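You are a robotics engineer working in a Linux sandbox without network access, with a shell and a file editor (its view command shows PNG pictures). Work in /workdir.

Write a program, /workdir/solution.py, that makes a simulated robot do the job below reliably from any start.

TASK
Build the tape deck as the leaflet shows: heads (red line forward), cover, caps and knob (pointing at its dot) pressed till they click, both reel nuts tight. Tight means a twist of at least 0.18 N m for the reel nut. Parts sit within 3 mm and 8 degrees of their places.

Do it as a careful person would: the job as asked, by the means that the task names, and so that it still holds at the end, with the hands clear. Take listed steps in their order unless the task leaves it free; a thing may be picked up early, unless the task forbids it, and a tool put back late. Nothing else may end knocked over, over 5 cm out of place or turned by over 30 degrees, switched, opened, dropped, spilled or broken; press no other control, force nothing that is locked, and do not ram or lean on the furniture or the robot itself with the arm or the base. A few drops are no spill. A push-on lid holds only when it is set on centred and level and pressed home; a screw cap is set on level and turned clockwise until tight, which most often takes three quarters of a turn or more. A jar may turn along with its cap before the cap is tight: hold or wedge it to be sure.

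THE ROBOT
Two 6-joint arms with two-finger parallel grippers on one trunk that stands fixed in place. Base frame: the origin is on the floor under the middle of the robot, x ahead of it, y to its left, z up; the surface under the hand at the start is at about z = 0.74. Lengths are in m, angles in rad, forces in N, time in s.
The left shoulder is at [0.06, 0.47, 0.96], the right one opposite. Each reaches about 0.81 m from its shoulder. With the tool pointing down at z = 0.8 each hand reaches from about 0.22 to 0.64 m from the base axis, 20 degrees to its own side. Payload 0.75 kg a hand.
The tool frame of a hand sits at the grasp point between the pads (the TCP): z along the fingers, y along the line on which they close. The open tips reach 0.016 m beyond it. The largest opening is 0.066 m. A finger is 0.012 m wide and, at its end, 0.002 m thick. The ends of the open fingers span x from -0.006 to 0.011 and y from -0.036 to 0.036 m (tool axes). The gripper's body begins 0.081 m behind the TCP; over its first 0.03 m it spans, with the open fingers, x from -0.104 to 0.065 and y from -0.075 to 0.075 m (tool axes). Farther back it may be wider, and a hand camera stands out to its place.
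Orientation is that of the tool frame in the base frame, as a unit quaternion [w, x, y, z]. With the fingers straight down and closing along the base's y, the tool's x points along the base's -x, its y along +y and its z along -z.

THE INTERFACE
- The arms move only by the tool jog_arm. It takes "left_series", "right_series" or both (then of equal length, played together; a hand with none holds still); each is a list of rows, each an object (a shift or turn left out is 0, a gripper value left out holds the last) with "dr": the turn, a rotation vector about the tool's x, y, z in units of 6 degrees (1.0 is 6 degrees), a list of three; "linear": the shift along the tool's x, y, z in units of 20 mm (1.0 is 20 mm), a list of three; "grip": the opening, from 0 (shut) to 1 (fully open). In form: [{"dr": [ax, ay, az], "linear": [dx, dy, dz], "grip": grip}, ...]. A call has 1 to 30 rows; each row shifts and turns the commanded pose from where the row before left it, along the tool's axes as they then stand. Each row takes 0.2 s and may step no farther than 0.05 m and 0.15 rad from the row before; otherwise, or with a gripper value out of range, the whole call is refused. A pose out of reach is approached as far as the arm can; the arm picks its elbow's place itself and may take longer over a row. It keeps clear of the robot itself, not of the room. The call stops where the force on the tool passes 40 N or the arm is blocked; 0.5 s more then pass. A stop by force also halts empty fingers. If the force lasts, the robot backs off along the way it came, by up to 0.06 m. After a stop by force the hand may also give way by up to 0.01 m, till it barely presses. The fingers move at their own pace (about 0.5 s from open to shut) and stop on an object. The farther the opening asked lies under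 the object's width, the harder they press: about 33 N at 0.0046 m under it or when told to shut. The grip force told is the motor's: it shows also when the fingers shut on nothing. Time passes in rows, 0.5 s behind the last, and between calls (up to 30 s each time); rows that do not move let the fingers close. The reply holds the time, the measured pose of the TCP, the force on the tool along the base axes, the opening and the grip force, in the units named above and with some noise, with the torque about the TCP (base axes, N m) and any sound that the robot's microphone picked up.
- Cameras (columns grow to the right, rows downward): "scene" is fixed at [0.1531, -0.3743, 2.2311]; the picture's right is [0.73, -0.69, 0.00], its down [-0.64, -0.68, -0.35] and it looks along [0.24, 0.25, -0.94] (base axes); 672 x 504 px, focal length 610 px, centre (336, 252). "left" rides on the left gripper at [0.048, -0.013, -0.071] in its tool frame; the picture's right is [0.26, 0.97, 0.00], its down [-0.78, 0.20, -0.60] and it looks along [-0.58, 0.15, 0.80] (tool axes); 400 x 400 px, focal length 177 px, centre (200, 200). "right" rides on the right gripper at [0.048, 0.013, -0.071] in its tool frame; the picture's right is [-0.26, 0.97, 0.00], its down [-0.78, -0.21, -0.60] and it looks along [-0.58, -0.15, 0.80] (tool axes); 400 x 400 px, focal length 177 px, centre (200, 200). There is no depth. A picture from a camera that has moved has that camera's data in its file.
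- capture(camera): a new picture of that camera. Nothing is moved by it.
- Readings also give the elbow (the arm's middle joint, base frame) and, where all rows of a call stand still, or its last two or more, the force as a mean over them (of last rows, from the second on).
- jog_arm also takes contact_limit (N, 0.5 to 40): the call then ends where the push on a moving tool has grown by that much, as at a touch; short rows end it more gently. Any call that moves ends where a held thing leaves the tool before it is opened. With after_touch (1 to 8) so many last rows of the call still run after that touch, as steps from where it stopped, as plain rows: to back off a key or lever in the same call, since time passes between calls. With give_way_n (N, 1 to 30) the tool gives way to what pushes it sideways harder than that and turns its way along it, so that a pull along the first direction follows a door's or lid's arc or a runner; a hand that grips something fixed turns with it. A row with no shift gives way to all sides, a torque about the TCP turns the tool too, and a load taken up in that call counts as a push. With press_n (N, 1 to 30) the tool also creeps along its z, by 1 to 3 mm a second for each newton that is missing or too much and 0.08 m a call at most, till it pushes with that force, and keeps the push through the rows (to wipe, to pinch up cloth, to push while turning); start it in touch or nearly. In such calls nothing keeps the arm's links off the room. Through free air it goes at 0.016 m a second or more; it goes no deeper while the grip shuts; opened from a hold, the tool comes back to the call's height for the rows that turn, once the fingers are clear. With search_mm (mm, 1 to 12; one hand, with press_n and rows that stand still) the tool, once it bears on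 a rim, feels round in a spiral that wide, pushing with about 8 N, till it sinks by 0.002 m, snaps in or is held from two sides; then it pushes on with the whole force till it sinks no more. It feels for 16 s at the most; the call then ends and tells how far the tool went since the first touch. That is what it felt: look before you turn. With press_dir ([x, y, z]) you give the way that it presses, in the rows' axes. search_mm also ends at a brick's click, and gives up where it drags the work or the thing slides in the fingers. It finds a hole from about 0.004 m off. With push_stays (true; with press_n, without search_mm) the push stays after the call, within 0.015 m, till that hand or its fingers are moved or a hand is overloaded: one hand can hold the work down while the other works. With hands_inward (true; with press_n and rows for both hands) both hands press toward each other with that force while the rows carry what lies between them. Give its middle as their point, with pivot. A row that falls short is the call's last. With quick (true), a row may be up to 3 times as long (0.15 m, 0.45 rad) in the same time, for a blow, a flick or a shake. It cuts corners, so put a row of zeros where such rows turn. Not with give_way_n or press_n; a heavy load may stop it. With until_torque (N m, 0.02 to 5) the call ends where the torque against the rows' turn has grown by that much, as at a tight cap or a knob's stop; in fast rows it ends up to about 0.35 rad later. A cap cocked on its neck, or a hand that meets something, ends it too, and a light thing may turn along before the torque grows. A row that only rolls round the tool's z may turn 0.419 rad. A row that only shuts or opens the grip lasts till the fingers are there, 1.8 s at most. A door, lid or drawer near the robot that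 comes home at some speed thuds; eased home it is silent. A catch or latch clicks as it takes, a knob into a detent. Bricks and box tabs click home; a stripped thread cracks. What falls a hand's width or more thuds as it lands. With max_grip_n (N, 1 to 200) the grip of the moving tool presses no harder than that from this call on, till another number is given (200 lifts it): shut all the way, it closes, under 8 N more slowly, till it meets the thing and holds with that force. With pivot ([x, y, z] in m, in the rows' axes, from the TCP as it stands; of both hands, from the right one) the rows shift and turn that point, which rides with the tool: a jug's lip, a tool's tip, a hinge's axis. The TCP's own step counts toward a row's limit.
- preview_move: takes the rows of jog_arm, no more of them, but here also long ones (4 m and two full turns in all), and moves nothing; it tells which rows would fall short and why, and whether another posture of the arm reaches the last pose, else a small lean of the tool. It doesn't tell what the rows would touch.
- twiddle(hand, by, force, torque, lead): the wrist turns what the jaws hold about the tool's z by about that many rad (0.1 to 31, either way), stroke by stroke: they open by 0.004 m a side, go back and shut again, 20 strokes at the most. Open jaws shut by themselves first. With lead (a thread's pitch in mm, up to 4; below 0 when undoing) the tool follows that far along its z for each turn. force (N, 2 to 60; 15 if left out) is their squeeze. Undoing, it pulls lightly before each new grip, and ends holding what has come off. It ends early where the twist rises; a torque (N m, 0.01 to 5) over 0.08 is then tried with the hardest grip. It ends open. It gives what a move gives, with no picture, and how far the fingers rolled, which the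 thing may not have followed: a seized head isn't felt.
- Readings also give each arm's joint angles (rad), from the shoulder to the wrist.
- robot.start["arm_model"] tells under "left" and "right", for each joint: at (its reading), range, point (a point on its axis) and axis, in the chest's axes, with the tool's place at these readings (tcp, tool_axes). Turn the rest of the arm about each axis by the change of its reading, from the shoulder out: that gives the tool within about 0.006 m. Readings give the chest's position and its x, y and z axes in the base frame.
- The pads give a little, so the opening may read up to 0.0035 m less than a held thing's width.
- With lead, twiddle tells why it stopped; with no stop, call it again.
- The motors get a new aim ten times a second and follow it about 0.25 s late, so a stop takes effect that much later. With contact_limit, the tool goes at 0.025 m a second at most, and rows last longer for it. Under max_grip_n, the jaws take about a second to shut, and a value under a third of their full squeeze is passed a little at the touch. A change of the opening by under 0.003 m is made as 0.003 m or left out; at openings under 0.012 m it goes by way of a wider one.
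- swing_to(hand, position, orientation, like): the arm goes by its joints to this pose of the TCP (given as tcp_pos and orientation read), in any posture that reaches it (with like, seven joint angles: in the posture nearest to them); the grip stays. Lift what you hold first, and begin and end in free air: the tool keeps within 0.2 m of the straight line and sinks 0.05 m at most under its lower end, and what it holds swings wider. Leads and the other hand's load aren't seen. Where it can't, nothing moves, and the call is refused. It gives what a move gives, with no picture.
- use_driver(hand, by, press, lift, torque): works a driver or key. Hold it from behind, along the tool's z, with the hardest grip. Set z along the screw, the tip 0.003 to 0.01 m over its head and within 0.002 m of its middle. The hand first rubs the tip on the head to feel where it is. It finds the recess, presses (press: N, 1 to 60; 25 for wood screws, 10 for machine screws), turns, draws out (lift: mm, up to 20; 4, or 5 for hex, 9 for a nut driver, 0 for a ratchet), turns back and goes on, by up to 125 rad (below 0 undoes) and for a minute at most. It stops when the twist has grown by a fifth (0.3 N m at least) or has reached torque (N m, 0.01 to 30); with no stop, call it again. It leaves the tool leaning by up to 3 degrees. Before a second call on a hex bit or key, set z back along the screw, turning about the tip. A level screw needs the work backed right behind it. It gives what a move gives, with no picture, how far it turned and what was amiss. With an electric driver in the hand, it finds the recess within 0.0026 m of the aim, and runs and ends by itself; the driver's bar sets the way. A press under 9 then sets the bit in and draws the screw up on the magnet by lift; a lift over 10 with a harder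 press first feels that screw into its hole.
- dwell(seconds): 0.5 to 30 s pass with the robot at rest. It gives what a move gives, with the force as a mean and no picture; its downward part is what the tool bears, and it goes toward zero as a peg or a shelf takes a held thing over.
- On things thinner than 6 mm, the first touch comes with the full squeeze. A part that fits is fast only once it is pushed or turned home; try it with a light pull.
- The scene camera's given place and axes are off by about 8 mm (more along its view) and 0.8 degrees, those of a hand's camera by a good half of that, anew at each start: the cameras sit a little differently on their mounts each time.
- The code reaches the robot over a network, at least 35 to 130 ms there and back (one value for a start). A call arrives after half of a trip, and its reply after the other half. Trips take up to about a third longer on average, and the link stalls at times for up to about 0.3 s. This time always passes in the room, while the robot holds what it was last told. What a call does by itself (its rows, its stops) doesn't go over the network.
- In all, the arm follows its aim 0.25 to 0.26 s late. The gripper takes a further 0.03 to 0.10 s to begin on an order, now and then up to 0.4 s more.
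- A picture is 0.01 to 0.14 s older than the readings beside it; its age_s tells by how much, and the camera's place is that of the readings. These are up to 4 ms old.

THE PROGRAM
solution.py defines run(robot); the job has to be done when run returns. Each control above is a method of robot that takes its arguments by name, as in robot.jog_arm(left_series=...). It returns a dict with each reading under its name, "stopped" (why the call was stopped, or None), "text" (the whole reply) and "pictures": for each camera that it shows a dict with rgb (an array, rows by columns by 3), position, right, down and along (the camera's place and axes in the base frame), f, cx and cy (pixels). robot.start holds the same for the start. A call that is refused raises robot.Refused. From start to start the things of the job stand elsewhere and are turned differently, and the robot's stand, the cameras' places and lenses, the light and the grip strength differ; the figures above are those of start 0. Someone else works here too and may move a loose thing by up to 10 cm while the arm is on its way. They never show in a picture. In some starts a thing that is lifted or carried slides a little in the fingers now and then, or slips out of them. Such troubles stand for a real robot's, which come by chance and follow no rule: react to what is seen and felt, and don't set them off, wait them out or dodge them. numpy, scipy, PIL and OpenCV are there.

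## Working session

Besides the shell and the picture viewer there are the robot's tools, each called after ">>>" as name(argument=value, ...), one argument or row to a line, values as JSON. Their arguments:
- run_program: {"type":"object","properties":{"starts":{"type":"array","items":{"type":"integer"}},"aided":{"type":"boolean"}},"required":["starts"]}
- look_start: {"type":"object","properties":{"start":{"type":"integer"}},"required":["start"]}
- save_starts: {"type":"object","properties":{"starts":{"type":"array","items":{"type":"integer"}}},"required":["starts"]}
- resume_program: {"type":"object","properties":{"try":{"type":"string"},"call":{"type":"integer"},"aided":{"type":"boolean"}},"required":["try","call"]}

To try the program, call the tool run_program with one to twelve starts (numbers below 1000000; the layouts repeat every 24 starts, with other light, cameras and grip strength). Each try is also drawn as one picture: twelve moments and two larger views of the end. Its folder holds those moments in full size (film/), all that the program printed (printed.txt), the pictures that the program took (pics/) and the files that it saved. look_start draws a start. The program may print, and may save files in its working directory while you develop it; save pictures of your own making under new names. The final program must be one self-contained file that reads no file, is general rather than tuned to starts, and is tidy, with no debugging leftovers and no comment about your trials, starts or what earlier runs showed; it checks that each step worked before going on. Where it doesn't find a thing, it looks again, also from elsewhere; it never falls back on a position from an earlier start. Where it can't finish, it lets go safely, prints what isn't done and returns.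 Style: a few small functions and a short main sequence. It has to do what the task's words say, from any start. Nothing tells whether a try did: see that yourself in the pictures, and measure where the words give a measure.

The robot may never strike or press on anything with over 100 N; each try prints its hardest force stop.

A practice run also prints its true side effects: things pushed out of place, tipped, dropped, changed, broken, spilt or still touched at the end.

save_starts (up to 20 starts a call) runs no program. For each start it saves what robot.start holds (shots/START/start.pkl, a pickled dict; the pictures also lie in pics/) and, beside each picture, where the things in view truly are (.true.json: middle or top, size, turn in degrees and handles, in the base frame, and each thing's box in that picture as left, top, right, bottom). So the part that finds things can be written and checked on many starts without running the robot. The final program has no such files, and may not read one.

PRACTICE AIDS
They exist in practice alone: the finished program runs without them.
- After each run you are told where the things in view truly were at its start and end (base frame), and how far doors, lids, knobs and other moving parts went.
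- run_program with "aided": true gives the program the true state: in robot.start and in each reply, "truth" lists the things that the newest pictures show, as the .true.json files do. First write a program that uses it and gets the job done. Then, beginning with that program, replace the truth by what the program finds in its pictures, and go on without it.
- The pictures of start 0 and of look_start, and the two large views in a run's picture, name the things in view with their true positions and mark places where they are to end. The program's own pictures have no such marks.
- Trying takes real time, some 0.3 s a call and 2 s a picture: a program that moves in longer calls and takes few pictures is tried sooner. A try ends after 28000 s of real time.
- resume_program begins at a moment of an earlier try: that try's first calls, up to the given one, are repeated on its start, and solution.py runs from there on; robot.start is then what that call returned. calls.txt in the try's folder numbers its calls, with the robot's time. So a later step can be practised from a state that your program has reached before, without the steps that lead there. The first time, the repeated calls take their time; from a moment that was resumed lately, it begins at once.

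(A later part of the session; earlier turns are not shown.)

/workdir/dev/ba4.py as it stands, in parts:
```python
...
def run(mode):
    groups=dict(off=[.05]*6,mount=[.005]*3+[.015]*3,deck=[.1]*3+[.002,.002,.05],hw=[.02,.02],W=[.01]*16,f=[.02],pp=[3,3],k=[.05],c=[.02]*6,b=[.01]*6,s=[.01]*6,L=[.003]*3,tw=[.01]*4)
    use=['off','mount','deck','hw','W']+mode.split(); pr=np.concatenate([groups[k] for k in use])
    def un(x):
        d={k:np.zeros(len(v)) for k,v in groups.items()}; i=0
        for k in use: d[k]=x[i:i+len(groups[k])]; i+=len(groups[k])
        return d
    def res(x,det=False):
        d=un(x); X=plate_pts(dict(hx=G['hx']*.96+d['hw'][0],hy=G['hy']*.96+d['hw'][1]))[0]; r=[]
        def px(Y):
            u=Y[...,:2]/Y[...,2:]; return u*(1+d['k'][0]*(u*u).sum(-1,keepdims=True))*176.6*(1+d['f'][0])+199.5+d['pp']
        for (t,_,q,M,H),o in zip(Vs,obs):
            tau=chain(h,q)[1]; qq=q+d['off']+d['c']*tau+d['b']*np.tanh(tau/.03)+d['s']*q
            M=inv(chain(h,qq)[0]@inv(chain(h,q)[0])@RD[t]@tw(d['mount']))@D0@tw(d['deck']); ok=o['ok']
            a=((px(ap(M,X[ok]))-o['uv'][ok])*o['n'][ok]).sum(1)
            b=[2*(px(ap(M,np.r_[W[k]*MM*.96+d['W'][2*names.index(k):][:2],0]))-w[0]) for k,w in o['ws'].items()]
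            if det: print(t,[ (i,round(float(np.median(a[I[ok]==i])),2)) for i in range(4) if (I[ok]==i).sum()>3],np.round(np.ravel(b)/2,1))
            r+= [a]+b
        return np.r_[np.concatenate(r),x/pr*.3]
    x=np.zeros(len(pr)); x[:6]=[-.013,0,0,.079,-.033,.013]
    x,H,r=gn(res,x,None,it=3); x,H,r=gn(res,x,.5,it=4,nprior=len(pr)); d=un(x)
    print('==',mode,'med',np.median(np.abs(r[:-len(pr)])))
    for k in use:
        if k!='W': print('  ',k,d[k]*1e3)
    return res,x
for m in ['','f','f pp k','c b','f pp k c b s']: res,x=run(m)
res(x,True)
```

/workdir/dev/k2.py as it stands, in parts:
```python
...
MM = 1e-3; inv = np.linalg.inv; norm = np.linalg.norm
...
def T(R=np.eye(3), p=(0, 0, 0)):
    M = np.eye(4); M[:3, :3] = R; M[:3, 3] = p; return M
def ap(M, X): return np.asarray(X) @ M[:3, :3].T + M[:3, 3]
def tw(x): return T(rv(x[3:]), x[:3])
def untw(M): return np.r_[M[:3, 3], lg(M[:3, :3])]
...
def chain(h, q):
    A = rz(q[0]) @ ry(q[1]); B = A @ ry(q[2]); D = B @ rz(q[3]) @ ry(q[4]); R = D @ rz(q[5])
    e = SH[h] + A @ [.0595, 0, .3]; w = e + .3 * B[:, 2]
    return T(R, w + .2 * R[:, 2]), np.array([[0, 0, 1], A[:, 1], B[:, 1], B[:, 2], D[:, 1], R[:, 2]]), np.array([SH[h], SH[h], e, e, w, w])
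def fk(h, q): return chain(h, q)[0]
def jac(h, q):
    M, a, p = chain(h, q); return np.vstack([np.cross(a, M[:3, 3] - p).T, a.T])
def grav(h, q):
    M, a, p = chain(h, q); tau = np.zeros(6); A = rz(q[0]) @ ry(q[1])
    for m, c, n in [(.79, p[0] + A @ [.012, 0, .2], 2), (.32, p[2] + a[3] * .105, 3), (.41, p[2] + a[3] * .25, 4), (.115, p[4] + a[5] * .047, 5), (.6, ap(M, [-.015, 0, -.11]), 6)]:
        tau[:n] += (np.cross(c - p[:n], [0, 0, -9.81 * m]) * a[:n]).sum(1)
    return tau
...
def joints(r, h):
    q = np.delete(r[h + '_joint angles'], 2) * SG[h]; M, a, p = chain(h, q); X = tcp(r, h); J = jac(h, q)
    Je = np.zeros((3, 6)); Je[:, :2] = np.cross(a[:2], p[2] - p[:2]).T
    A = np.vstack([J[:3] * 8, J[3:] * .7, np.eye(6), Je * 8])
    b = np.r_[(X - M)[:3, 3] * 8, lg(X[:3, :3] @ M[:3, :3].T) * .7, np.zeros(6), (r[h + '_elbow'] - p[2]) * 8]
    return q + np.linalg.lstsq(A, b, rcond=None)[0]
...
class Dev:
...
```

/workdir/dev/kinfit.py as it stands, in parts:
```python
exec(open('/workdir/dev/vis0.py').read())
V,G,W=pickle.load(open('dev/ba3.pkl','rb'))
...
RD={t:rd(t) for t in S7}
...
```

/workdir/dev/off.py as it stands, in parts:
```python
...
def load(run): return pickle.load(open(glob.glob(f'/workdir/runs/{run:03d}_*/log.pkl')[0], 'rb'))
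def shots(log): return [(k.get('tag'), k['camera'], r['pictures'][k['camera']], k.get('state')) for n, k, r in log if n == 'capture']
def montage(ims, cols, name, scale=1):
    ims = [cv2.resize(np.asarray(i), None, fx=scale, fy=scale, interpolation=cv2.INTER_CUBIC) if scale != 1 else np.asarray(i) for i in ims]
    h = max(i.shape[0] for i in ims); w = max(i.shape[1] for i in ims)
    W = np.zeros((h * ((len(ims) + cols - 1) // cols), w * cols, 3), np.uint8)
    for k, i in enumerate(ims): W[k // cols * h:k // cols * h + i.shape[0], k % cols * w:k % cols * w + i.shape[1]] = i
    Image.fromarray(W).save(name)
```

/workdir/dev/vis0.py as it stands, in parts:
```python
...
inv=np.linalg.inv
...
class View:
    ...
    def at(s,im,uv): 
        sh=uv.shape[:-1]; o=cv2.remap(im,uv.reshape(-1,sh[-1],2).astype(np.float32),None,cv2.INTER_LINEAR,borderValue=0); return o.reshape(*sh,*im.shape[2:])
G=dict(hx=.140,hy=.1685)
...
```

>>> run_program(
  starts=[3,4],
)

```text
start 3: the program ran to its end; ended at 89 s after 57 calls; force stops 0; side effects: none; picture: runs/011_start3/film.png
truly, at the start (base frame, m): reel table middle [0.673, 0.21, 0.748], turned 75.0 degrees; full reel middle [0.515, 0.185, 0.782], turned -115.0 degrees; reel table middle [0.617, -0.497, 0.748], turned 166.0 degrees; empty reel middle [0.501, -0.393, 0.782], turned -50.0 degrees; roller spacer middle [0.249, -0.044, 0.745], turned 59.0 degrees; guide roller middle [0.598, -0.195, 0.747], turned -178.0 degrees; roller spacer middle [0.577, 0.33, 0.745], turned 148.0 degrees; guide roller middle [0.265, -0.489, 0.747], turned -5.0 degrees; roller spacer middle [0.267, 0.21, 0.745], turned -16.0 degrees; pinch roller middle [0.411, -0.324, 0.759], turned -116.0 degrees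; reel nut middle [0.233, -0.438, 0.749], turned -175.0 degrees; roller cap middle [0.246, -0.295, 0.746], turned 178.0 degrees; roller cap middle [0.306, -0.368, 0.758], turned -115.0 degrees; roller cap middle [0.234, -0.373, 0.746], turned 1.0 degrees; erase head middle [0.439, 0.191, 0.75], turned 33.0 degrees; record head middle [0.378, 0.266, 0.758], turned -88.0 degrees
truly, at the end (base frame, m): reel table middle [0.673, 0.21, 0.748], turned 75.0 degrees; full reel middle [0.515, 0.185, 0.782], turned -115.0 degrees; reel table middle [0.617, -0.497, 0.748], turned 166.0 degrees; empty reel middle [0.501, -0.393, 0.782], turned -50.0 degrees; roller spacer middle [0.249, -0.044, 0.745], turned 59.0 degrees; guide roller middle [0.598, -0.195, 0.747], turned -178.0 degrees; roller spacer middle [0.577, 0.33, 0.745], turned 148.0 degrees; guide roller middle [0.265, -0.489, 0.747], turned -5.0 degrees; roller spacer middle [0.267, 0.21, 0.745], turned -16.0 degrees; pinch roller middle [0.411, -0.324, 0.759], turned -116.0 degrees; reel nut middle [0.233, -0.438, 0.749], turned -175.0 degrees; reel nut middle [0.345, -0.559, 0.749], turned -151.0 degrees; roller cap middle [0.246, -0.295, 0.746], turned 178.0 degrees; roller cap middle [0.306, -0.368, 0.758], turned -115.0 degrees; roller cap middle [0.234, -0.373, 0.746], turned 1.0 degrees; erase head middle [0.439, 0.191, 0.75], turned 33.0 degrees
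 -0.05  0.01]
step [-6. -6. -6. -6. -6. -6.] [-2.5 15.6 -2.5  0.9 -3.8 -7.8] [ 0.02  0.82  0.36 -0.04  0.    0.01]
step [-9. -9. -9. -9. -9. -9.] [-4.7 13.9 -6.3 -1.2 -2.4 -8.4] [0.05 0.64 0.29 0.02 0.02 0.03]
step [-12. -12. -12. -12. -12. -12.] [ -9.1  11.7 -11.1  -4.7  -1.9 -13.9] [0.05 0.69 0.37 0.02 0.08 0.05]
step [-15. -15. -15. -15. -15. -15.] [ -9.3   6.1 -13.1 -10.4 -10.8 -13.5] [ 0.09  0.67  0.1   0.03 -0.15  0.01]
step [-18. -18. -18. -18. -18. -18.] [-11.5   1.7 -12.4 -12.3 -14.5 -12.8] [ 0.01  0.4  -0.06  0.04 -0.19  0.02]
step [-21. -21. -21. -21. -21. -21.] [-17.7   1.6 -19.1 -12.4 -13.1 -21.9] [-0.09  0.58  0.31 -0.07  0.03 -0.01]
step [-24. -24. -24. -24. -24. -24.] [-18.1  -2.8 -20.3 -15.9 -16.4 -22. ] [0.14 0.71 0.29 0.02 0.01 0.  ]
step [-27. -27. -27. -27. -27. -27.] [-23.8  -8.1 -21.7 -17.6 -25.8 -22.3] [ 0.06  0.34 -0.1   0.08 -0.18  0.05]
dwell [-27. -27. -27. -27. -27. -27.] [-23.4  -9.8 -20.5 -18.9 -27.2 -21.7] [ 0.07  0.44 -0.12  0.07 -0.22  0.04]
dwell [-27. -27. -27. -27. -27. -27.] [-23.2 -11.5 -19.4 -18.6 -28.5 -21.7] [ 0.24  0.39 -0.14  0.08 -0.22 -0.03]
dwell [-27. -27. -27. -27. -27. -27.] [-23.4 -11.8 -20.1 -19.1 -28.2 -22.3] [ 0.1   0.34 -0.16  0.1  -0.23  0.05]
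dwell [-27. -27. -27. -27. -27. -27.] [-23.8 -12.5 -20.4 -18.9 -27.6 -22.3] [ 0.05  0.3  -0.2   0.08 -0.27  0.04]
dither [0. 0. 0. 0. 0. 0.] [-0.3  2.5 -0.5  4.8 10.7 -3.2] [0.12 0.32 0.72 0.01 0.44 0.  ]
dither [0. 0. 0. 0. 0. 0.] [0.2 2.  3.5 4.2 3.  2.7] [ 0.12  0.41  0.66 -0.06  0.34 -0.02]
dither [0. 0. 0. 0. 0. 0.] [-3.5 10.9 -4.7  8.   3.3 -4.3] [-0.18  0.   -0.25 -0.07 -0.18 -0.04]
up [0. 0. 0. 0. 0. 0.] [-6.7 -6.3 -5.   3.4 -2.5 -8.1] [-0.16 -0.53 -0.5   0.   -0.19 -0.03]
up [0. 0. 0. 0. 0. 0.] [ -6.4   2.1 -10.3   4.9   4.8  -4.1] [-0.02 -0.43 -0.08 -0.    0.13 -0.03]
up [0. 0. 0. 0. 0. 0.] [-6.9 -1.6 -8.   7.4  4.  -4.5] [-0.18 -0.38 -0.23 -0.02 -0.03 -0.02]
down [0. 0. 0. 0. 0. 0.] [ 6.3 21.6  3.6  3.   5.5 10. ] [ 0.01  0.59  0.38 -0.01  0.09  0.02]
down [0. 0. 0. 0. 0. 0.] [ 1.6 24.6  4.6 10.4  3.3 -1.1] [-0.08  0.77  0.44 -0.07  0.08  0.02]
down [0. 0. 0. 0. 0. 0.] [ 3.3 21.  -0.   2.9  4.7  1.2] [ 0.09  0.56  0.21 -0.02 -0.02 -0.01]
fast down [0. 0. 0. 0. 0. 0.] [ 3.9 23.5  0.7  7.5  7.3  6.6] [-0.05  0.64  0.33  0.02  0.02  0.05]
fast down [0. 0. 0. 0. 0. 0.] [ 0.4 20.1  4.1  8.7  5.   2.6] [ 0.11  0.77  0.43 -0.02  0.08 -0.01]
fast down [0. 0. 0. 0. 0. 0.] [ 3.5 24.9 -0.2  5.1  9.8 12.4] [ 0.01  0.76  0.53 -0.05  0.11  0.03]
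44.036741733551025

start 4: the program ran to its end; ended at 92 s after 58 calls; force stops 0; side effects: none; picture: runs/011_start4/film.png
truly, at the start (base frame, m): reel table middle [0.622, 0.184, 0.748], turned -143.0 degrees; full reel middle [0.53, 0.129, 0.782], turned -113.0 degrees; reel table middle [0.615, -0.349, 0.748], turned 82.0 degrees; empty reel middle [0.476, -0.465, 0.782], turned -97.0 degrees; roller spacer middle [0.539, 0.284, 0.745], turned -37.0 degrees; guide roller middle [0.224, -0.55, 0.747], turned 122.0 degrees; roller spacer middle [0.248, -0.138, 0.745], turned 33.0 degrees; guide roller middle [0.598, -0.205, 0.747], turned 92.0 degrees; roller spacer middle [0.26, 0.049, 0.745], turned -66.0 degrees; pinch roller middle [0.611, -0.426, 0.747], turned -22.0 degrees; reel nut middle [0.303, -0.616, 0.749], turned 105.0 degrees; reel nut middle [0.476, -0.607, 0.749], turned -31.0 degrees; roller cap middle [0.276, -0.389, 0.758], turned -42.0 degrees; roller cap middle [0.282, -0.438, 0.758], turned -134.0 degrees; roller cap middle [0.319, -0.477, 0.758], turned -14.0 degrees; erase head middle [0.419, 0.045, 0.75], turned -98.0 degrees
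truly, at the end (base frame, m): reel table middle [0.622, 0.184, 0.748], turned -143.0 degrees; full reel middle [0.53, 0.129, 0.782], turned -113.0 degrees; reel table middle [0.615, -0.349, 0.748], turned 82.0 degrees; empty reel middle [0.476, -0.465, 0.782], turned -97.0 degrees; roller spacer middle [0.539, 0.284, 0.745], turned -37.0 degrees; guide roller middle [0.224, -0.55, 0.747], turned 122.0 degrees; roller spacer middle [0.248, -0.138, 0.745], turned 33.0 degrees; roller spacer middle [0.26, 0.049, 0.745], turned -66.0 degrees; pinch roller middle [0.611, -0.426, 0.747], turned -22.0 degrees; reel nut middle [0.303, -0.616, 0.749], turned 105.0 degrees; reel nut middle [0.476, -0.607, 0.749], turned -31.0 degrees; roller cap middle [0.276, -0.389, 0.758], turned -42.0 degrees; roller cap middle [0.282, -0.438, 0.758], turned -134.0 degrees; roller cap middle [0.319, -0.477, 0.758], turned -14.0 degrees; erase head middle [0.419, 0.045, 0.75], turned -98.0 degrees; record head middle [0.445, 0.283, 0.75], turned 55.0 degrees
02 -0.1   0.01]
step [-6. -6. -6. -6. -6. -6.] [-0.6 19.2 -4.3 -3.3  0.9 -3.4] [ 0.03  0.7   0.48 -0.07  0.12 -0.04]
step [-9. -9. -9. -9. -9. -9.] [-3.8 16.3 -5.4 -3.5 -3.6 -3.9] [ 0.19  0.72  0.41 -0.01  0.05 -0.02]
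step [-12. -12. -12. -12. -12. -12.] [-7.4 14.5 -9.4 -5.7 -3.5 -7.7] [0.26 0.82 0.51 0.08 0.14 0.04]
step [-15. -15. -15. -15. -15. -15.] [-11.1  11.7 -18.6  -9.    0.2  -9.3] [ 0.04  0.65  0.36 -0.01  0.03  0.03]
step [-18. -18. -18. -18. -18. -18.] [-12.7   5.2 -19.5 -12.8 -13.  -16. ] [-0.11  0.48 -0.24  0.04 -0.35  0.05]
step [-21. -21. -21. -21. -21. -21.] [-15.8   3.1 -18.4 -16.8 -14.5 -16.4] [ 0.03  0.72  0.4  -0.03  0.04 -0.  ]
step [-24. -24. -24. -24. -24. -24.] [-18.1   2.7 -24.4 -18.8 -11.9 -19.4] [0.05 0.75 0.52 0.01 0.15 0.05]
step [-27. -27. -27. -27. -27. -27.] [-20.9  -7.1 -25.5 -22.4 -27.  -20.5] [-0.09  0.11 -0.57  0.06 -0.47  0.04]
dwell [-27. -27. -27. -27. -27. -27.] [-20.6  -8.6 -24.  -23.5 -28.1 -20.2] [ 0.07  0.28 -0.31  0.07 -0.33  0.04]
dwell [-27. -27. -27. -27. -27. -27.] [-21.   -8.9 -24.3 -23.4 -27.7 -21.6] [ 0.02  0.16 -0.43  0.04 -0.38  0.01]
dwell [-27. -27. -27. -27. -27. -27.] [-21.1  -9.1 -24.5 -23.5 -27.4 -21.6] [ 0.    0.18 -0.35  0.06 -0.35  0.03]
dwell [-27. -27. -27. -27. -27. -27.] [-21.2  -9.2 -24.8 -24.  -27.3 -21.6] [-0.23  0.26 -0.32 -0.02 -0.34  0.01]
dither [0. 0. 0. 0. 0. 0.] [ 0.1  2.2  3.8  9.3  4.1 -2.6] [ 0.09  0.15  0.59 -0.03  0.43 -0.01]
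dither [0. 0. 0. 0. 0. 0.] [  1.   12.1 -11.9   5.4  10.3  -1.5] [-0.04  0.14  0.34 -0.07  0.2  -0.01]
dither [0. 0. 0. 0. 0. 0.] [-0.4  9.5 -0.2  4.1  5.1  1.5] [-0.05  0.02 -0.2   0.02 -0.15 -0.02]
up [0. 0. 0. 0. 0. 0.] [-6.  -2.  -5.5  1.   8.4 -3.3] [-0.15 -0.04  0.26 -0.12  0.19 -0.04]
up [0. 0. 0. 0. 0. 0.] [-5.8 -4.6 -7.   1.6  4.6 -4.2] [-0.14 -0.37 -0.26 -0.03 -0.04 -0.02]
up [0. 0. 0. 0. 0. 0.] [ -6.3   3.3 -18.4   3.8  12.4  -3.2] [ 0.02 -0.34 -0.27  0.02 -0.06 -0.01]
down [0. 0. 0. 0. 0. 0.] [ 4.8 23.5  9.7 10.1  5.4  4.1] [0.06 0.82 0.48 0.02 0.09 0.05]
down [0. 0. 0. 0. 0. 0.] [ 0.4 20.6 13.3 13.6  2.3 -1.3] [0.13 0.57 0.4  0.03 0.13 0.05]
down [0. 0. 0. 0. 0. 0.] [ 2.6 26.1  3.7  7.   4.4  4. ] [ 0.05  0.95  0.58 -0.02  0.11  0.03]
fast down [0. 0. 0. 0. 0. 0.] [ 3.7 26.4  3.7  8.1  6.8  5.7] [ 0.08  0.74  0.41 -0.02  0.03  0.03]
fast down [0. 0. 0. 0. 0. 0.] [ 0.3 19.9  4.7  8.2  9.2  5.7] [0.18 0.7  0.43 0.05 0.11 0.  ]
fast down [0. 0. 0. 0. 0. 0.] [ 5.1 26.5  2.4  1.4  5.  12.7] [-0.33  0.84  0.39 -0.09  0.    0.04]
44.0527229309082
```

```bash
cd /workdir; ls runs
```

```text
003_start1
004_start0
005_start3
006_start3
007_start3
008_start3
009_start3
010_start3
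011_start3
011_start4
```

```bash
cd /workdir; cat > /tmp/a.py <<'E'
exec(open('/workdir/dev/k2.py').read())
L=pickle.load(open('runs/011_start3/log.pkl','rb')); h='right'
for n,k,r in L[1:48]:
    c=k['cmd'][h]; q=joints(r,h); e=untw(T(np.eye(3),-fk(h,c)[:3,3])@fk(h,q)@T(fk(h,c)[:3,:3].T))
    F=np.r_[r.get(h+'_mean force',r[h+'_force']),r[h+'_ft_torque']]
    print(r['clock'],np.round((q-c)*1e3,1),np.round(e*1e3,1),np.round(jac(h,q).T@F,2),np.round(F[:3],1))
print(c,grav(h,c))
E
python3 /tmp/a.py; ls -la --time-style=full-iso runs/011_start*/ | grep -E 'solution|printed|film.png'; cat runs/011_start3/calls.txt | head -5 | cut -c1-200
```

```text
6.4 [ 7.6 -2.7  3.3  1.1  6.1 -2.7] [-4.4  2.7 -0.  -2.9  5.2 11.3] [ 0.23  0.11  0.78 -0.02  0.58 -0.01] [-2.6 -1.5 -0. ]
7.5 [ 7.4 -2.6  2.7  1.   6.1 -2.7] [-4.2  2.7  0.1 -2.8  4.8 11.2] [0.19 0.14 0.67 0.01 0.5  0.  ] [-2.1 -1.2 -0. ]
8.7 [ 3.9 -1.1 -0.6  3.5  7.9 -5.7] [-2.8  1.7  0.4 -1.2  5.  10.2] [ 0.39  0.07  0.66  0.02  0.5  -0.03] [-2.5 -1.1  0. ]
9.8 [ 0.2  0.1 -4.7  6.4  5.3 -9.8] [-0.5  1.2  1.5  3.4  0.4  8.9] [ 0.26  0.13  0.59 -0.03  0.41 -0.07] [-2.  -1.1 -0.2]
11.0 [ -2.9  -2.6  -5.7   9.4  -1.4 -11.9] [ 1.8  1.   4.1 10.8 -7.5  5.2] [ 0.21 -0.55 -0.47  0.07 -0.12 -0.05] [0.3 0.6 1. ]
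12.2 [-5.3 -5.  -4.9  4.8 -0.6 -4.3] [ 2.8 -0.9  4.9  9.  -7.8 -2.8] [-0.05 -0.44 -0.39 -0.02 -0.12 -0.04] [0.5 0.2 0.8]
13.3 [-5.9 -5.9 -6.8  3.2  0.  -4.3] [  3.5  -1.1   5.9   9.  -10.4  -2.9] [-0.15 -0.51 -0.37 -0.04 -0.11 -0.03] [ 0.4 -0.1  0.9]
14.5 [-4.7 -7.7  1.3  2.  -4.4 -3.1] [ 2.3 -1.5  4.3  6.8 -9.  -3.5] [-0.04 -0.43 -0.38 -0.02 -0.12 -0.03] [0.5 0.2 0.8]
15.6 [-5.4 -6.7 -1.4 -2.1 -3.2 -2.3] [  3.2  -2.1   4.4   4.1 -11.3  -3.6] [ 0.13 -0.28 -0.03 -0.02  0.07 -0.04] [-0.6 -0.2  0.5]
16.8 [-7.  -7.4  0.7  6.4 -5.  -4.4] [ 3.  -1.7  4.5 10.6 -7.8 -6. ] [ 0.05 -0.44 -0.44  0.07 -0.18  0.02] [0.5 0.6 0.7]
17.9 [-8.  -2.3 -2.5  6.4  2.  -7.1] [ 2.7 -2.3  2.4  6.  -1.4 -2.7] [ 0.14 -0.13  0.43  0.01  0.38  0.01] [-1.9 -1.2  0.4]
19.1 [-3.4 -4.7 -3.6  1.5 -2.3 -2.9] [ 2.5 -0.4  4.1  6.7 -9.  -1.7] [-0.14 -0.33 -0.02 -0.04  0.09 -0.01] [-0.5 -0.8  0.6]
20.3 [-5.9 -3.1 -7.8  5.   2.2 -1.9] [ 3.2 -0.7  4.6  9.  -5.2 -5. ] [-0.08 -0.37 -0.16 -0.02  0.05 -0.04] [-0.1 -0.4  0.7]
21.4 [-6.  -3.  -8.2  1.8  1.  -2.6] [ 3.9 -1.   4.5  7.2 -8.4 -3.8] [-0.26 -0.54 -0.46 -0.08 -0.19 -0.05] [ 0.7 -0.1  0.8]
22.6 [-2.9 -6.  -6.4 -1.3 -3.5  0. ] [  3.5   0.1   5.6   7.8 -13.8  -3.5] [ 0.04 -0.53 -0.46  0.02 -0.15 -0.05] [0.4 0.4 0.9]
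23.7 [-6.2 -6.8 -5.1  2.   0.1 -3.6] [ 3.6 -1.3  5.6  8.2 -9.8 -3.5] [-0.1  -0.62 -0.56 -0.03 -0.21 -0.06] [0.7 0.3 1. ]
24.9 [-3.9 -5.  -8.9 -0.7 -1.  -0.5] [  4.    0.    5.8   8.1 -12.7  -3.4] [-0.18 -0.31 -0.3  -0.04 -0.12 -0.02] [0.5 0.  0.5]
26.0 [-0.3  0.3 -6.3  4.9  5.1  2.9] [ 0.2  1.1  1.9  5.   3.1 -3.2] [-0.01 -0.06  0.19 -0.03  0.16  0.01] [-0.8 -0.6  0.2]
27.2 [ 2.7  3.3 -3.3  7.8  5.3  3.8] [-2.   2.2 -0.6  3.8 10.  -1.8] [ 0.16 -0.03  0.07  0.03  0.06  0.02] [-0.5  0.   0.1]
28.4 [ 5.8  6.1 -0.   9.4  2.3  2.4] [-3.6  3.4 -3.1  2.9 12.9  1.2] [ 0.02  0.11 -0.03  0.03 -0.06 -0.01] [ 0.3  0.3 -0.2]
29.5 [ 2.3  9.2  2.5 12.9  5.  -2.2] [-3.8  1.6 -5.6  0.8 19.9  1.7] [ 0.19  0.49  0.65 -0.03  0.31  0.  ] [-1.4 -0.7 -0.7]
30.7 [ 5.4 11.9  5.4  9.2  5.8 -1.2] [-5.5  1.9 -8.4 -5.6 23.6  5.3] [ 0.01  0.46  0.51 -0.02  0.22  0.02] [-0.7 -0.6 -0.7]
31.9 [ 4.6 14.6  5.   9.7  3.8  1.4] [-5.   1.8 -9.7 -5.3 25.1  1.5] [-0.04  0.35  0.37 -0.01  0.16  0.04] [-0.5 -0.4 -0.5]
33.1 [ 6.4 17.3  5.5  7.1  3.6  0. ] [ -5.6   2.  -11.5  -9.1  25.6   5.2] [ 0.01  0.58  0.47 -0.06  0.17 -0.02] [-0.3 -0.3 -0.9]
34.3 [ 5.7 19.4  8.6  8.2  0.6  2.4] [ -5.7   1.7 -13.6  -9.4  28.9   1.3] [0.25 0.77 0.58 0.03 0.18 0.01] [-0.6  0.1 -1.3]
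35.4 [ 6.3 22.4  2.3  7.5  6.5  2.3] [ -5.5   2.3 -13.5 -10.8  30.7   3.7] [0.39 0.77 0.51 0.09 0.12 0.02] [-0.5  0.5 -1.4]
36.6 [ 5.  23.5  2.   7.3  6.9  0.2] [ -5.    1.7 -14.1 -11.7  30.9   4.6] [0.02 0.68 0.33 0.02 0.01 0.04] [ 0.3  0.3 -1.2]
37.7 [ 4.  22.8  1.4  9.9  4.8  3.2] [ -4.3   2.  -13.4  -7.5  30.6  -0.3] [-0.05  0.42  0.06 -0.03 -0.12  0.02] [ 0.7  0.5 -0.8]
38.9 [ 5.4 24.8  4.1 13.   5.6  1.9] [ -5.8   2.5 -15.4  -8.1  36.4   1.6] [0.12 0.8  0.47 0.05 0.05 0.04] [-0.1  0.2 -1.5]
40.1 [ 4.4 24.   4.1 12.5  7.5 -1.7] [ -5.6   2.  -15.1  -9.4  35.8   4.6] [0.35 0.68 0.45 0.09 0.12 0.02] [-0.4  0.4 -1.2]
41.2 [ 5.2 22.   6.   8.   4.5  0.8] [ -5.3   1.8 -14.7 -11.   31.7   3.6] [ 0.17  0.69  0.39  0.03  0.07 -0.01] [ 0.   0.3 -1.2]
42.4 [ 4.8 20.9  5.3  7.   0.6 -2.7] [ -4.1   1.9 -13.7  -9.5  25.2   5.7] [ 0.17  0.56  0.15  0.03 -0.05  0.03] [ 0.6  0.8 -1. ]
43.5 [ 5.3 22.2  6.4  8.4  0.6 -0.3] [ -4.6   2.2 -14.8  -9.1  28.8   3.7] [ 0.06  0.69  0.28  0.02 -0.05  0.01] [ 0.4  0.5 -1.3]
44.7 [ 3.5 21.6  3.5  6.9  2.2 -1.8] [ -3.4   1.6 -13.7  -9.4  26.    4. ] [ 0.02  0.82  0.36 -0.04  0.    0.01] [ 0.6  0.5 -1.4]
45.8 [ 4.3 22.9  2.7  7.8  6.6  0.6] [ -4.4   1.9 -14.4 -10.5  31.4   3.6] [0.05 0.64 0.29 0.02 0.02 0.03] [ 0.4  0.4 -1. ]
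47.0 [ 2.9 23.7  0.9  7.3 10.1 -1.9] [ -4.    1.1 -14.6 -12.5  32.4   5.3] [0.05 0.69 0.37 0.02 0.08 0.05] [ 0.3  0.4 -1.1]
48.2 [ 5.7 21.1  1.9  4.6  4.2  1.5] [ -3.8   2.5 -13.1 -10.3  25.9   4.4] [ 0.09  0.67  0.1   0.03 -0.15  0.01] [ 1.1  1.  -1.2]
49.3 [ 6.5 19.7  5.6  5.7  3.5  5.2] [ -4.8   2.7 -13.7  -9.3  29.4   1.5] [ 0.01  0.4  -0.06  0.04 -0.19  0.02] [ 1.1  0.8 -0.7]
50.5 [ 3.3 22.6  1.9  8.6  7.9 -0.9] [ -3.8   1.7 -14.2  -9.9  31.6   4.2] [-0.09  0.58  0.31 -0.07  0.03 -0.01] [ 0.3  0.  -1. ]
51.6 [ 5.9 21.2  3.7  8.1  7.6  2. ] [ -4.9   2.8 -14.1  -9.6  32.6   4.2] [0.14 0.71 0.29 0.02 0.01 0.  ] [ 0.5  0.6 -1.2]
52.8 [ 3.2 18.9  5.3  9.4  1.2  4.7] [ -3.2   2.  -12.9  -4.2  28.3  -2.5] [ 0.06  0.34 -0.1   0.08 -0.18  0.05] [ 1.1  1.  -0.6]
54.4 [ 3.6 17.2  6.5  8.1 -0.2  5.3] [ -3.2   2.  -12.2  -4.1  26.1  -2.6] [ 0.07  0.44 -0.12  0.07 -0.22  0.04] [ 1.4  1.2 -0.7]
55.9 [ 3.8 15.5  7.6  8.4 -1.5  5.3] [ -3.3   2.1 -11.6  -3.   24.8  -2.8] [ 0.24  0.39 -0.14  0.08 -0.22 -0.03] [ 1.2  1.3 -0.7]
57.5 [ 3.6 15.2  6.9  7.9 -1.2  4.7] [ -3.1   2.  -11.2  -3.2  23.7  -2.3] [ 0.1   0.34 -0.16  0.1  -0.23  0.05] [ 1.2  1.2 -0.6]
59.0 [ 3.2 14.5  6.6  8.1 -0.6  4.7] [ -3.    1.8 -10.7  -2.8  23.4  -2.7] [ 0.05  0.3  -0.2   0.08 -0.27  0.04] [ 1.3  1.1 -0.6]
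62.4 [-0.3  2.5 -0.5  4.8 10.7 -3.2] [-2.1 -0.3 -1.8 -3.  12.   4.1] [0.12 0.32 0.72 0.01 0.44 0.  ] [-1.9 -1.2 -0.5]
65.5 [0.2 2.  3.5 4.2 3.  2.7] [-1.7 -0.1 -2.4 -0.4 10.3 -2.5] [ 0.12  0.41  0.66 -0.06  0.34 -0.02] [-1.6 -0.9 -0.7]
[0.579 0.566 1.241 0.253 0.963 2.528] [ 0.     7.389  3.489 -0.079  0.136  0.   ]
-rw-r--r--  1 agent agent 1236514 1970-01-01 00:00:00.000000000 +0000 film.png
-rw-r--r--  1 agent agent    5770 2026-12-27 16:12:41.263097784 +0000 printed.txt
-rw-r--r--  1 agent agent    5901 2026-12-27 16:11:56.497206196 +0000 solution.py
-rw-r--r--  1 agent agent 1386380 1970-01-01 00:00:00.000000000 +0000 film.png
-rw-r--r--  1 agent agent    5774 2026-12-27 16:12:41.173083943 +0000 printed.txt
-rw-r--r--  1 agent agent    5901 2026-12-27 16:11:56.086744810 +0000 solution.py
1 6.4 s jog_arm
2 7.5 s jog_arm
3 8.7 s jog_arm
4 9.8 s jog_arm
5 11.0 s jog_arm
```

```bash
cd /workdir
python3 - <<'E'
s=open('dev/ba4.py').read()
s=s[:s.index("for m in ['',")]
s=s.replace("    return res,x","""    out={}
    for t,hh,q,M,H in V:
        if hh!=h: continue
        tau=chain(h,q)[1]; qq=q+d['off']+d['c']*tau+d['b']*np.tanh(tau/.03)
        out[t]=inv(chain(h,qq)[0]@inv(chain(h,q)[0])@RD[t]@tw(d['mount']))@D0@tw(d['deck'])
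    pickle.dump((out,d),open('dev/ba4.pkl','wb')); print({k:W[k]*.96+d['W'][2*i:2*i+2]*1e3 for i,k in enumerate(names)},G['hx']*.96+d['hw'][0],G['hy']*.96+d['hw'][1])
run('b')""")
open('dev/ba5.py','w').write(s)
E
python3 dev/ba5.py; cat > dev/geo.py <<'E'
exec(open('/workdir/dev/vis0.py').read())
CM,_d=pickle.load(open('/workdir/dev/ba4.pkl','rb')); S7={s[0]:s for s in shots(load(7))}
VW={t:View(S7[t][2],'right',S7[t][3]['right_gripper_width']) for t in CM}
def crop(t,c,rad,lines=(),n=260):
    v=VW[t]; M=CM[t]; Y=ap(M,np.array(c)*MM); u=v.px(Y); r=rad*MM/np.linalg.norm(Y)*v.f*(np.linalg.norm(Y)/Y[2])**1.5; k=n/2/r
    A=np.array([[k,0,n/2-k*u[0]],[0,k,n/2-k*u[1]]]); im=cv2.warpAffine(v.img,A,(n,n),flags=cv2.INTER_CUBIC).clip(0,255).astype(np.uint8)
    for X in lines:
        for p in v.px(ap(M,np.array(X)*MM))@A[:,:2].T+A[:,2]: cv2.circle(im,np.int32(p*16),12,(255,0,255),-1,cv2.LINE_AA,4)
    cv2.putText(im,t,(3,14),0,.5,(255,255,0),1); return im
def seen(c,n=6,rad=20):
    o=[]
    for t,M in CM.items():
        v=VW[t]; Y=ap(M,(np.array(c)+[[0,0,0],[0,0,rad],[0,0,-rad]])*MM); u=v.px(Y)
        if Y[:,2].min()>.02 and v.at(v.free,u).min()>.99: o.append((np.linalg.norm(Y[0]),t))
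    return [t for _,t in sorted(o)[:n]]
def circ(x,y,z,r,n=12): a=np.arange(n)*2*np.pi/n; return np.c_[x+r*np.cos(a),y+r*np.sin(a),z+0*a]
E
cat > /tmp/a.py <<'E'
exec(open('/workdir/dev/geo.py').read())
ims=[]
for x,y,r,H in [(-39.4,137.8,3,33),(-39.4,-137.8,3,33),(-91.2,-94.6,3,33),(-68.2,-94.6,3.5,33),(57.6,79.7,4,40),(57.6,-79.7,4,40),(-102.7,125.5,3,14)]:
    ts=seen((x,y,H/2),6,H/2)
    ims+=[crop(t,(x,y,H/2),26,[circ(x,y,0,r),circ(x,y,H,r)],230) for t in ts]+[np.zeros((9,9,3),np.uint8)]*(6-len(ts))
montage(ims,6,'/tmp/m.png')
E
python3 /tmp/a.py
```

```text
== b med 0.08616863526876765
   off [-12.3115  -0.2299   0.1704  79.2405 -33.9752  21.729 ]
   mount [ 4.4588 -3.4745 -0.7443  4.6198  0.8728 -7.5595]
   deck [-1.219  -0.9103  2.6793 -3.5207  0.4376 11.9542]
   hw [-0.2046 -0.1225]
   b [ 0.     -0.0092  0.0068 -0.1179  0.7535 -3.2108]
{'SUPPLY': array([-13.4285,  81.3772]), 'TAKE': array([-13.6101, -79.799 ]), 'ERASE': array([-98.535 ,  49.9357]), 'RECORD': array([-98.7113,  12.034 ]), 'PLAY': array([-98.571 , -23.9165]), 'Harm': array([-121.9956,    0.5427]), 'SPEED': array([-124.496,  125.685]), 'dot': array([-82.8622, 125.2198])} 0.13454908243211933 0.16163747044092322
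```

View /tmp/m.png

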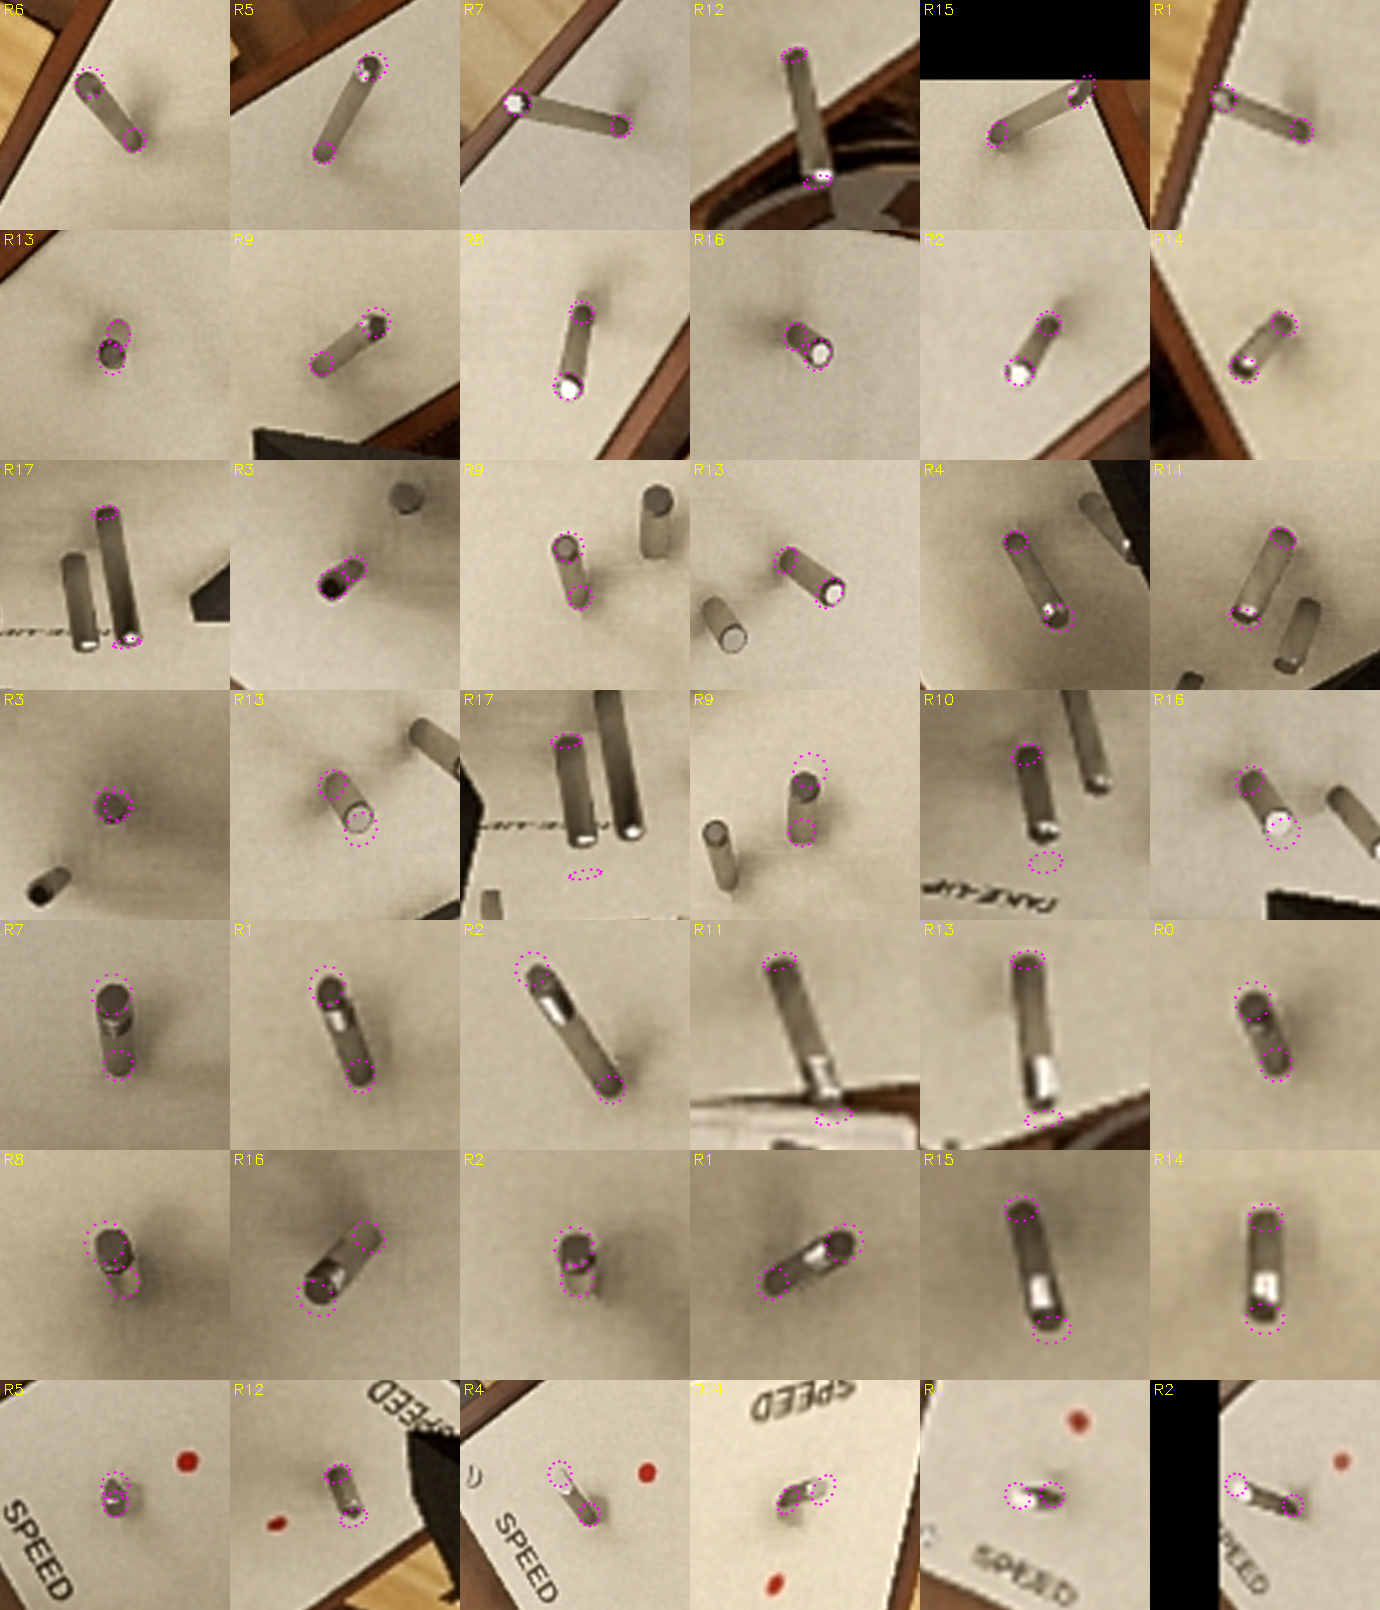

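```bash
cd /workdir; cat > /tmp/a.py <<'E'
exec(open('/workdir/dev/geo.py').read())
for x,y,r,H in [(-39.4,137.8,3,33),(-39.4,-137.8,3,33),(-91.2,-94.6,3,33),(-68.2,-94.6,3.5,25),(57.6,79.7,4,27),(57.6,-79.7,4,27),(-102.7,125.5,3,12)]:
    A=[];b=[]
    for t in seen((x,y,H/2),12,H/2):
        v=VW[t];M=CM[t]; c=inv(M)[:3,3]/MM; d=np.array([x,y])-c[:2]
        if np.linalg.norm(d)<.35*c[2] or np.linalg.norm(c-[x,y,0])>260: continue
        n=np.r_[-d[1],d[0],0]/np.linalg.norm(d); s=np.arange(-7,7.01,.1)
        P=np.array([x,y,0])+np.linspace(.2,.75,12)[:,None,None]*[0,0,H]+s[None,:,None]*n
        p=v.at(v.gray,v.px(ap(M,P*MM))).mean(0); g=np.gradient(p)
        for sg in(1,-1):
            m=np.abs(s-sg*r)<1.6; w=np.maximum(sg*g*m,0); w=np.maximum(w-.5*w.max(),0)
            if w.max()>.3: A.append([n[0],n[1],sg]); b.append((w@s)/w.sum())
    A=np.array(A);b=np.array(b); z=np.linalg.lstsq(A,b,rcond=None)[0]; print(np.round([x+z[0],y+z[1],z[2]],2),len(b),np.std(A@z-b).round(2))
ims=[]
def rect(x0,x1,y0,y1,z): return [(x,y,z) for x in np.linspace(x0,x1,max(2,int((x1-x0)/3))) for y in(y0,y1)]+[(x,y,z) for y in np.linspace(y0,y1,max(2,int((y1-y0)/3))) for x in(x0,x1)]
for t in ('R4','R3','R11','R12','R15','R13'):
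    ims.append(crop(t,(-69,12,4),62,[rect(-88,-49,-47,70,8),rect(-88,-49,-47,70,0)]+[rect(-73.5,-64.5,y-6.5,y+6.5,8) for y in(49.5,12,-25.5)],500))
montage(ims,3,'/tmp/m.png')
E
python3 /tmp/a.py
```

```text
[-39.97 137.87   2.85] 10 0.2
[ -40.34 -138.46    2.83] 6 0.11
[-91.78 -94.3    2.94] 10 0.15
[-68.71 -94.46   3.61] 10 0.49
[58.21 80.04  3.97] 6 0.14
[ 58.23 -80.24   3.94] 2 0.0
[-103.36  124.45    2.5 ] 4 0.19
```

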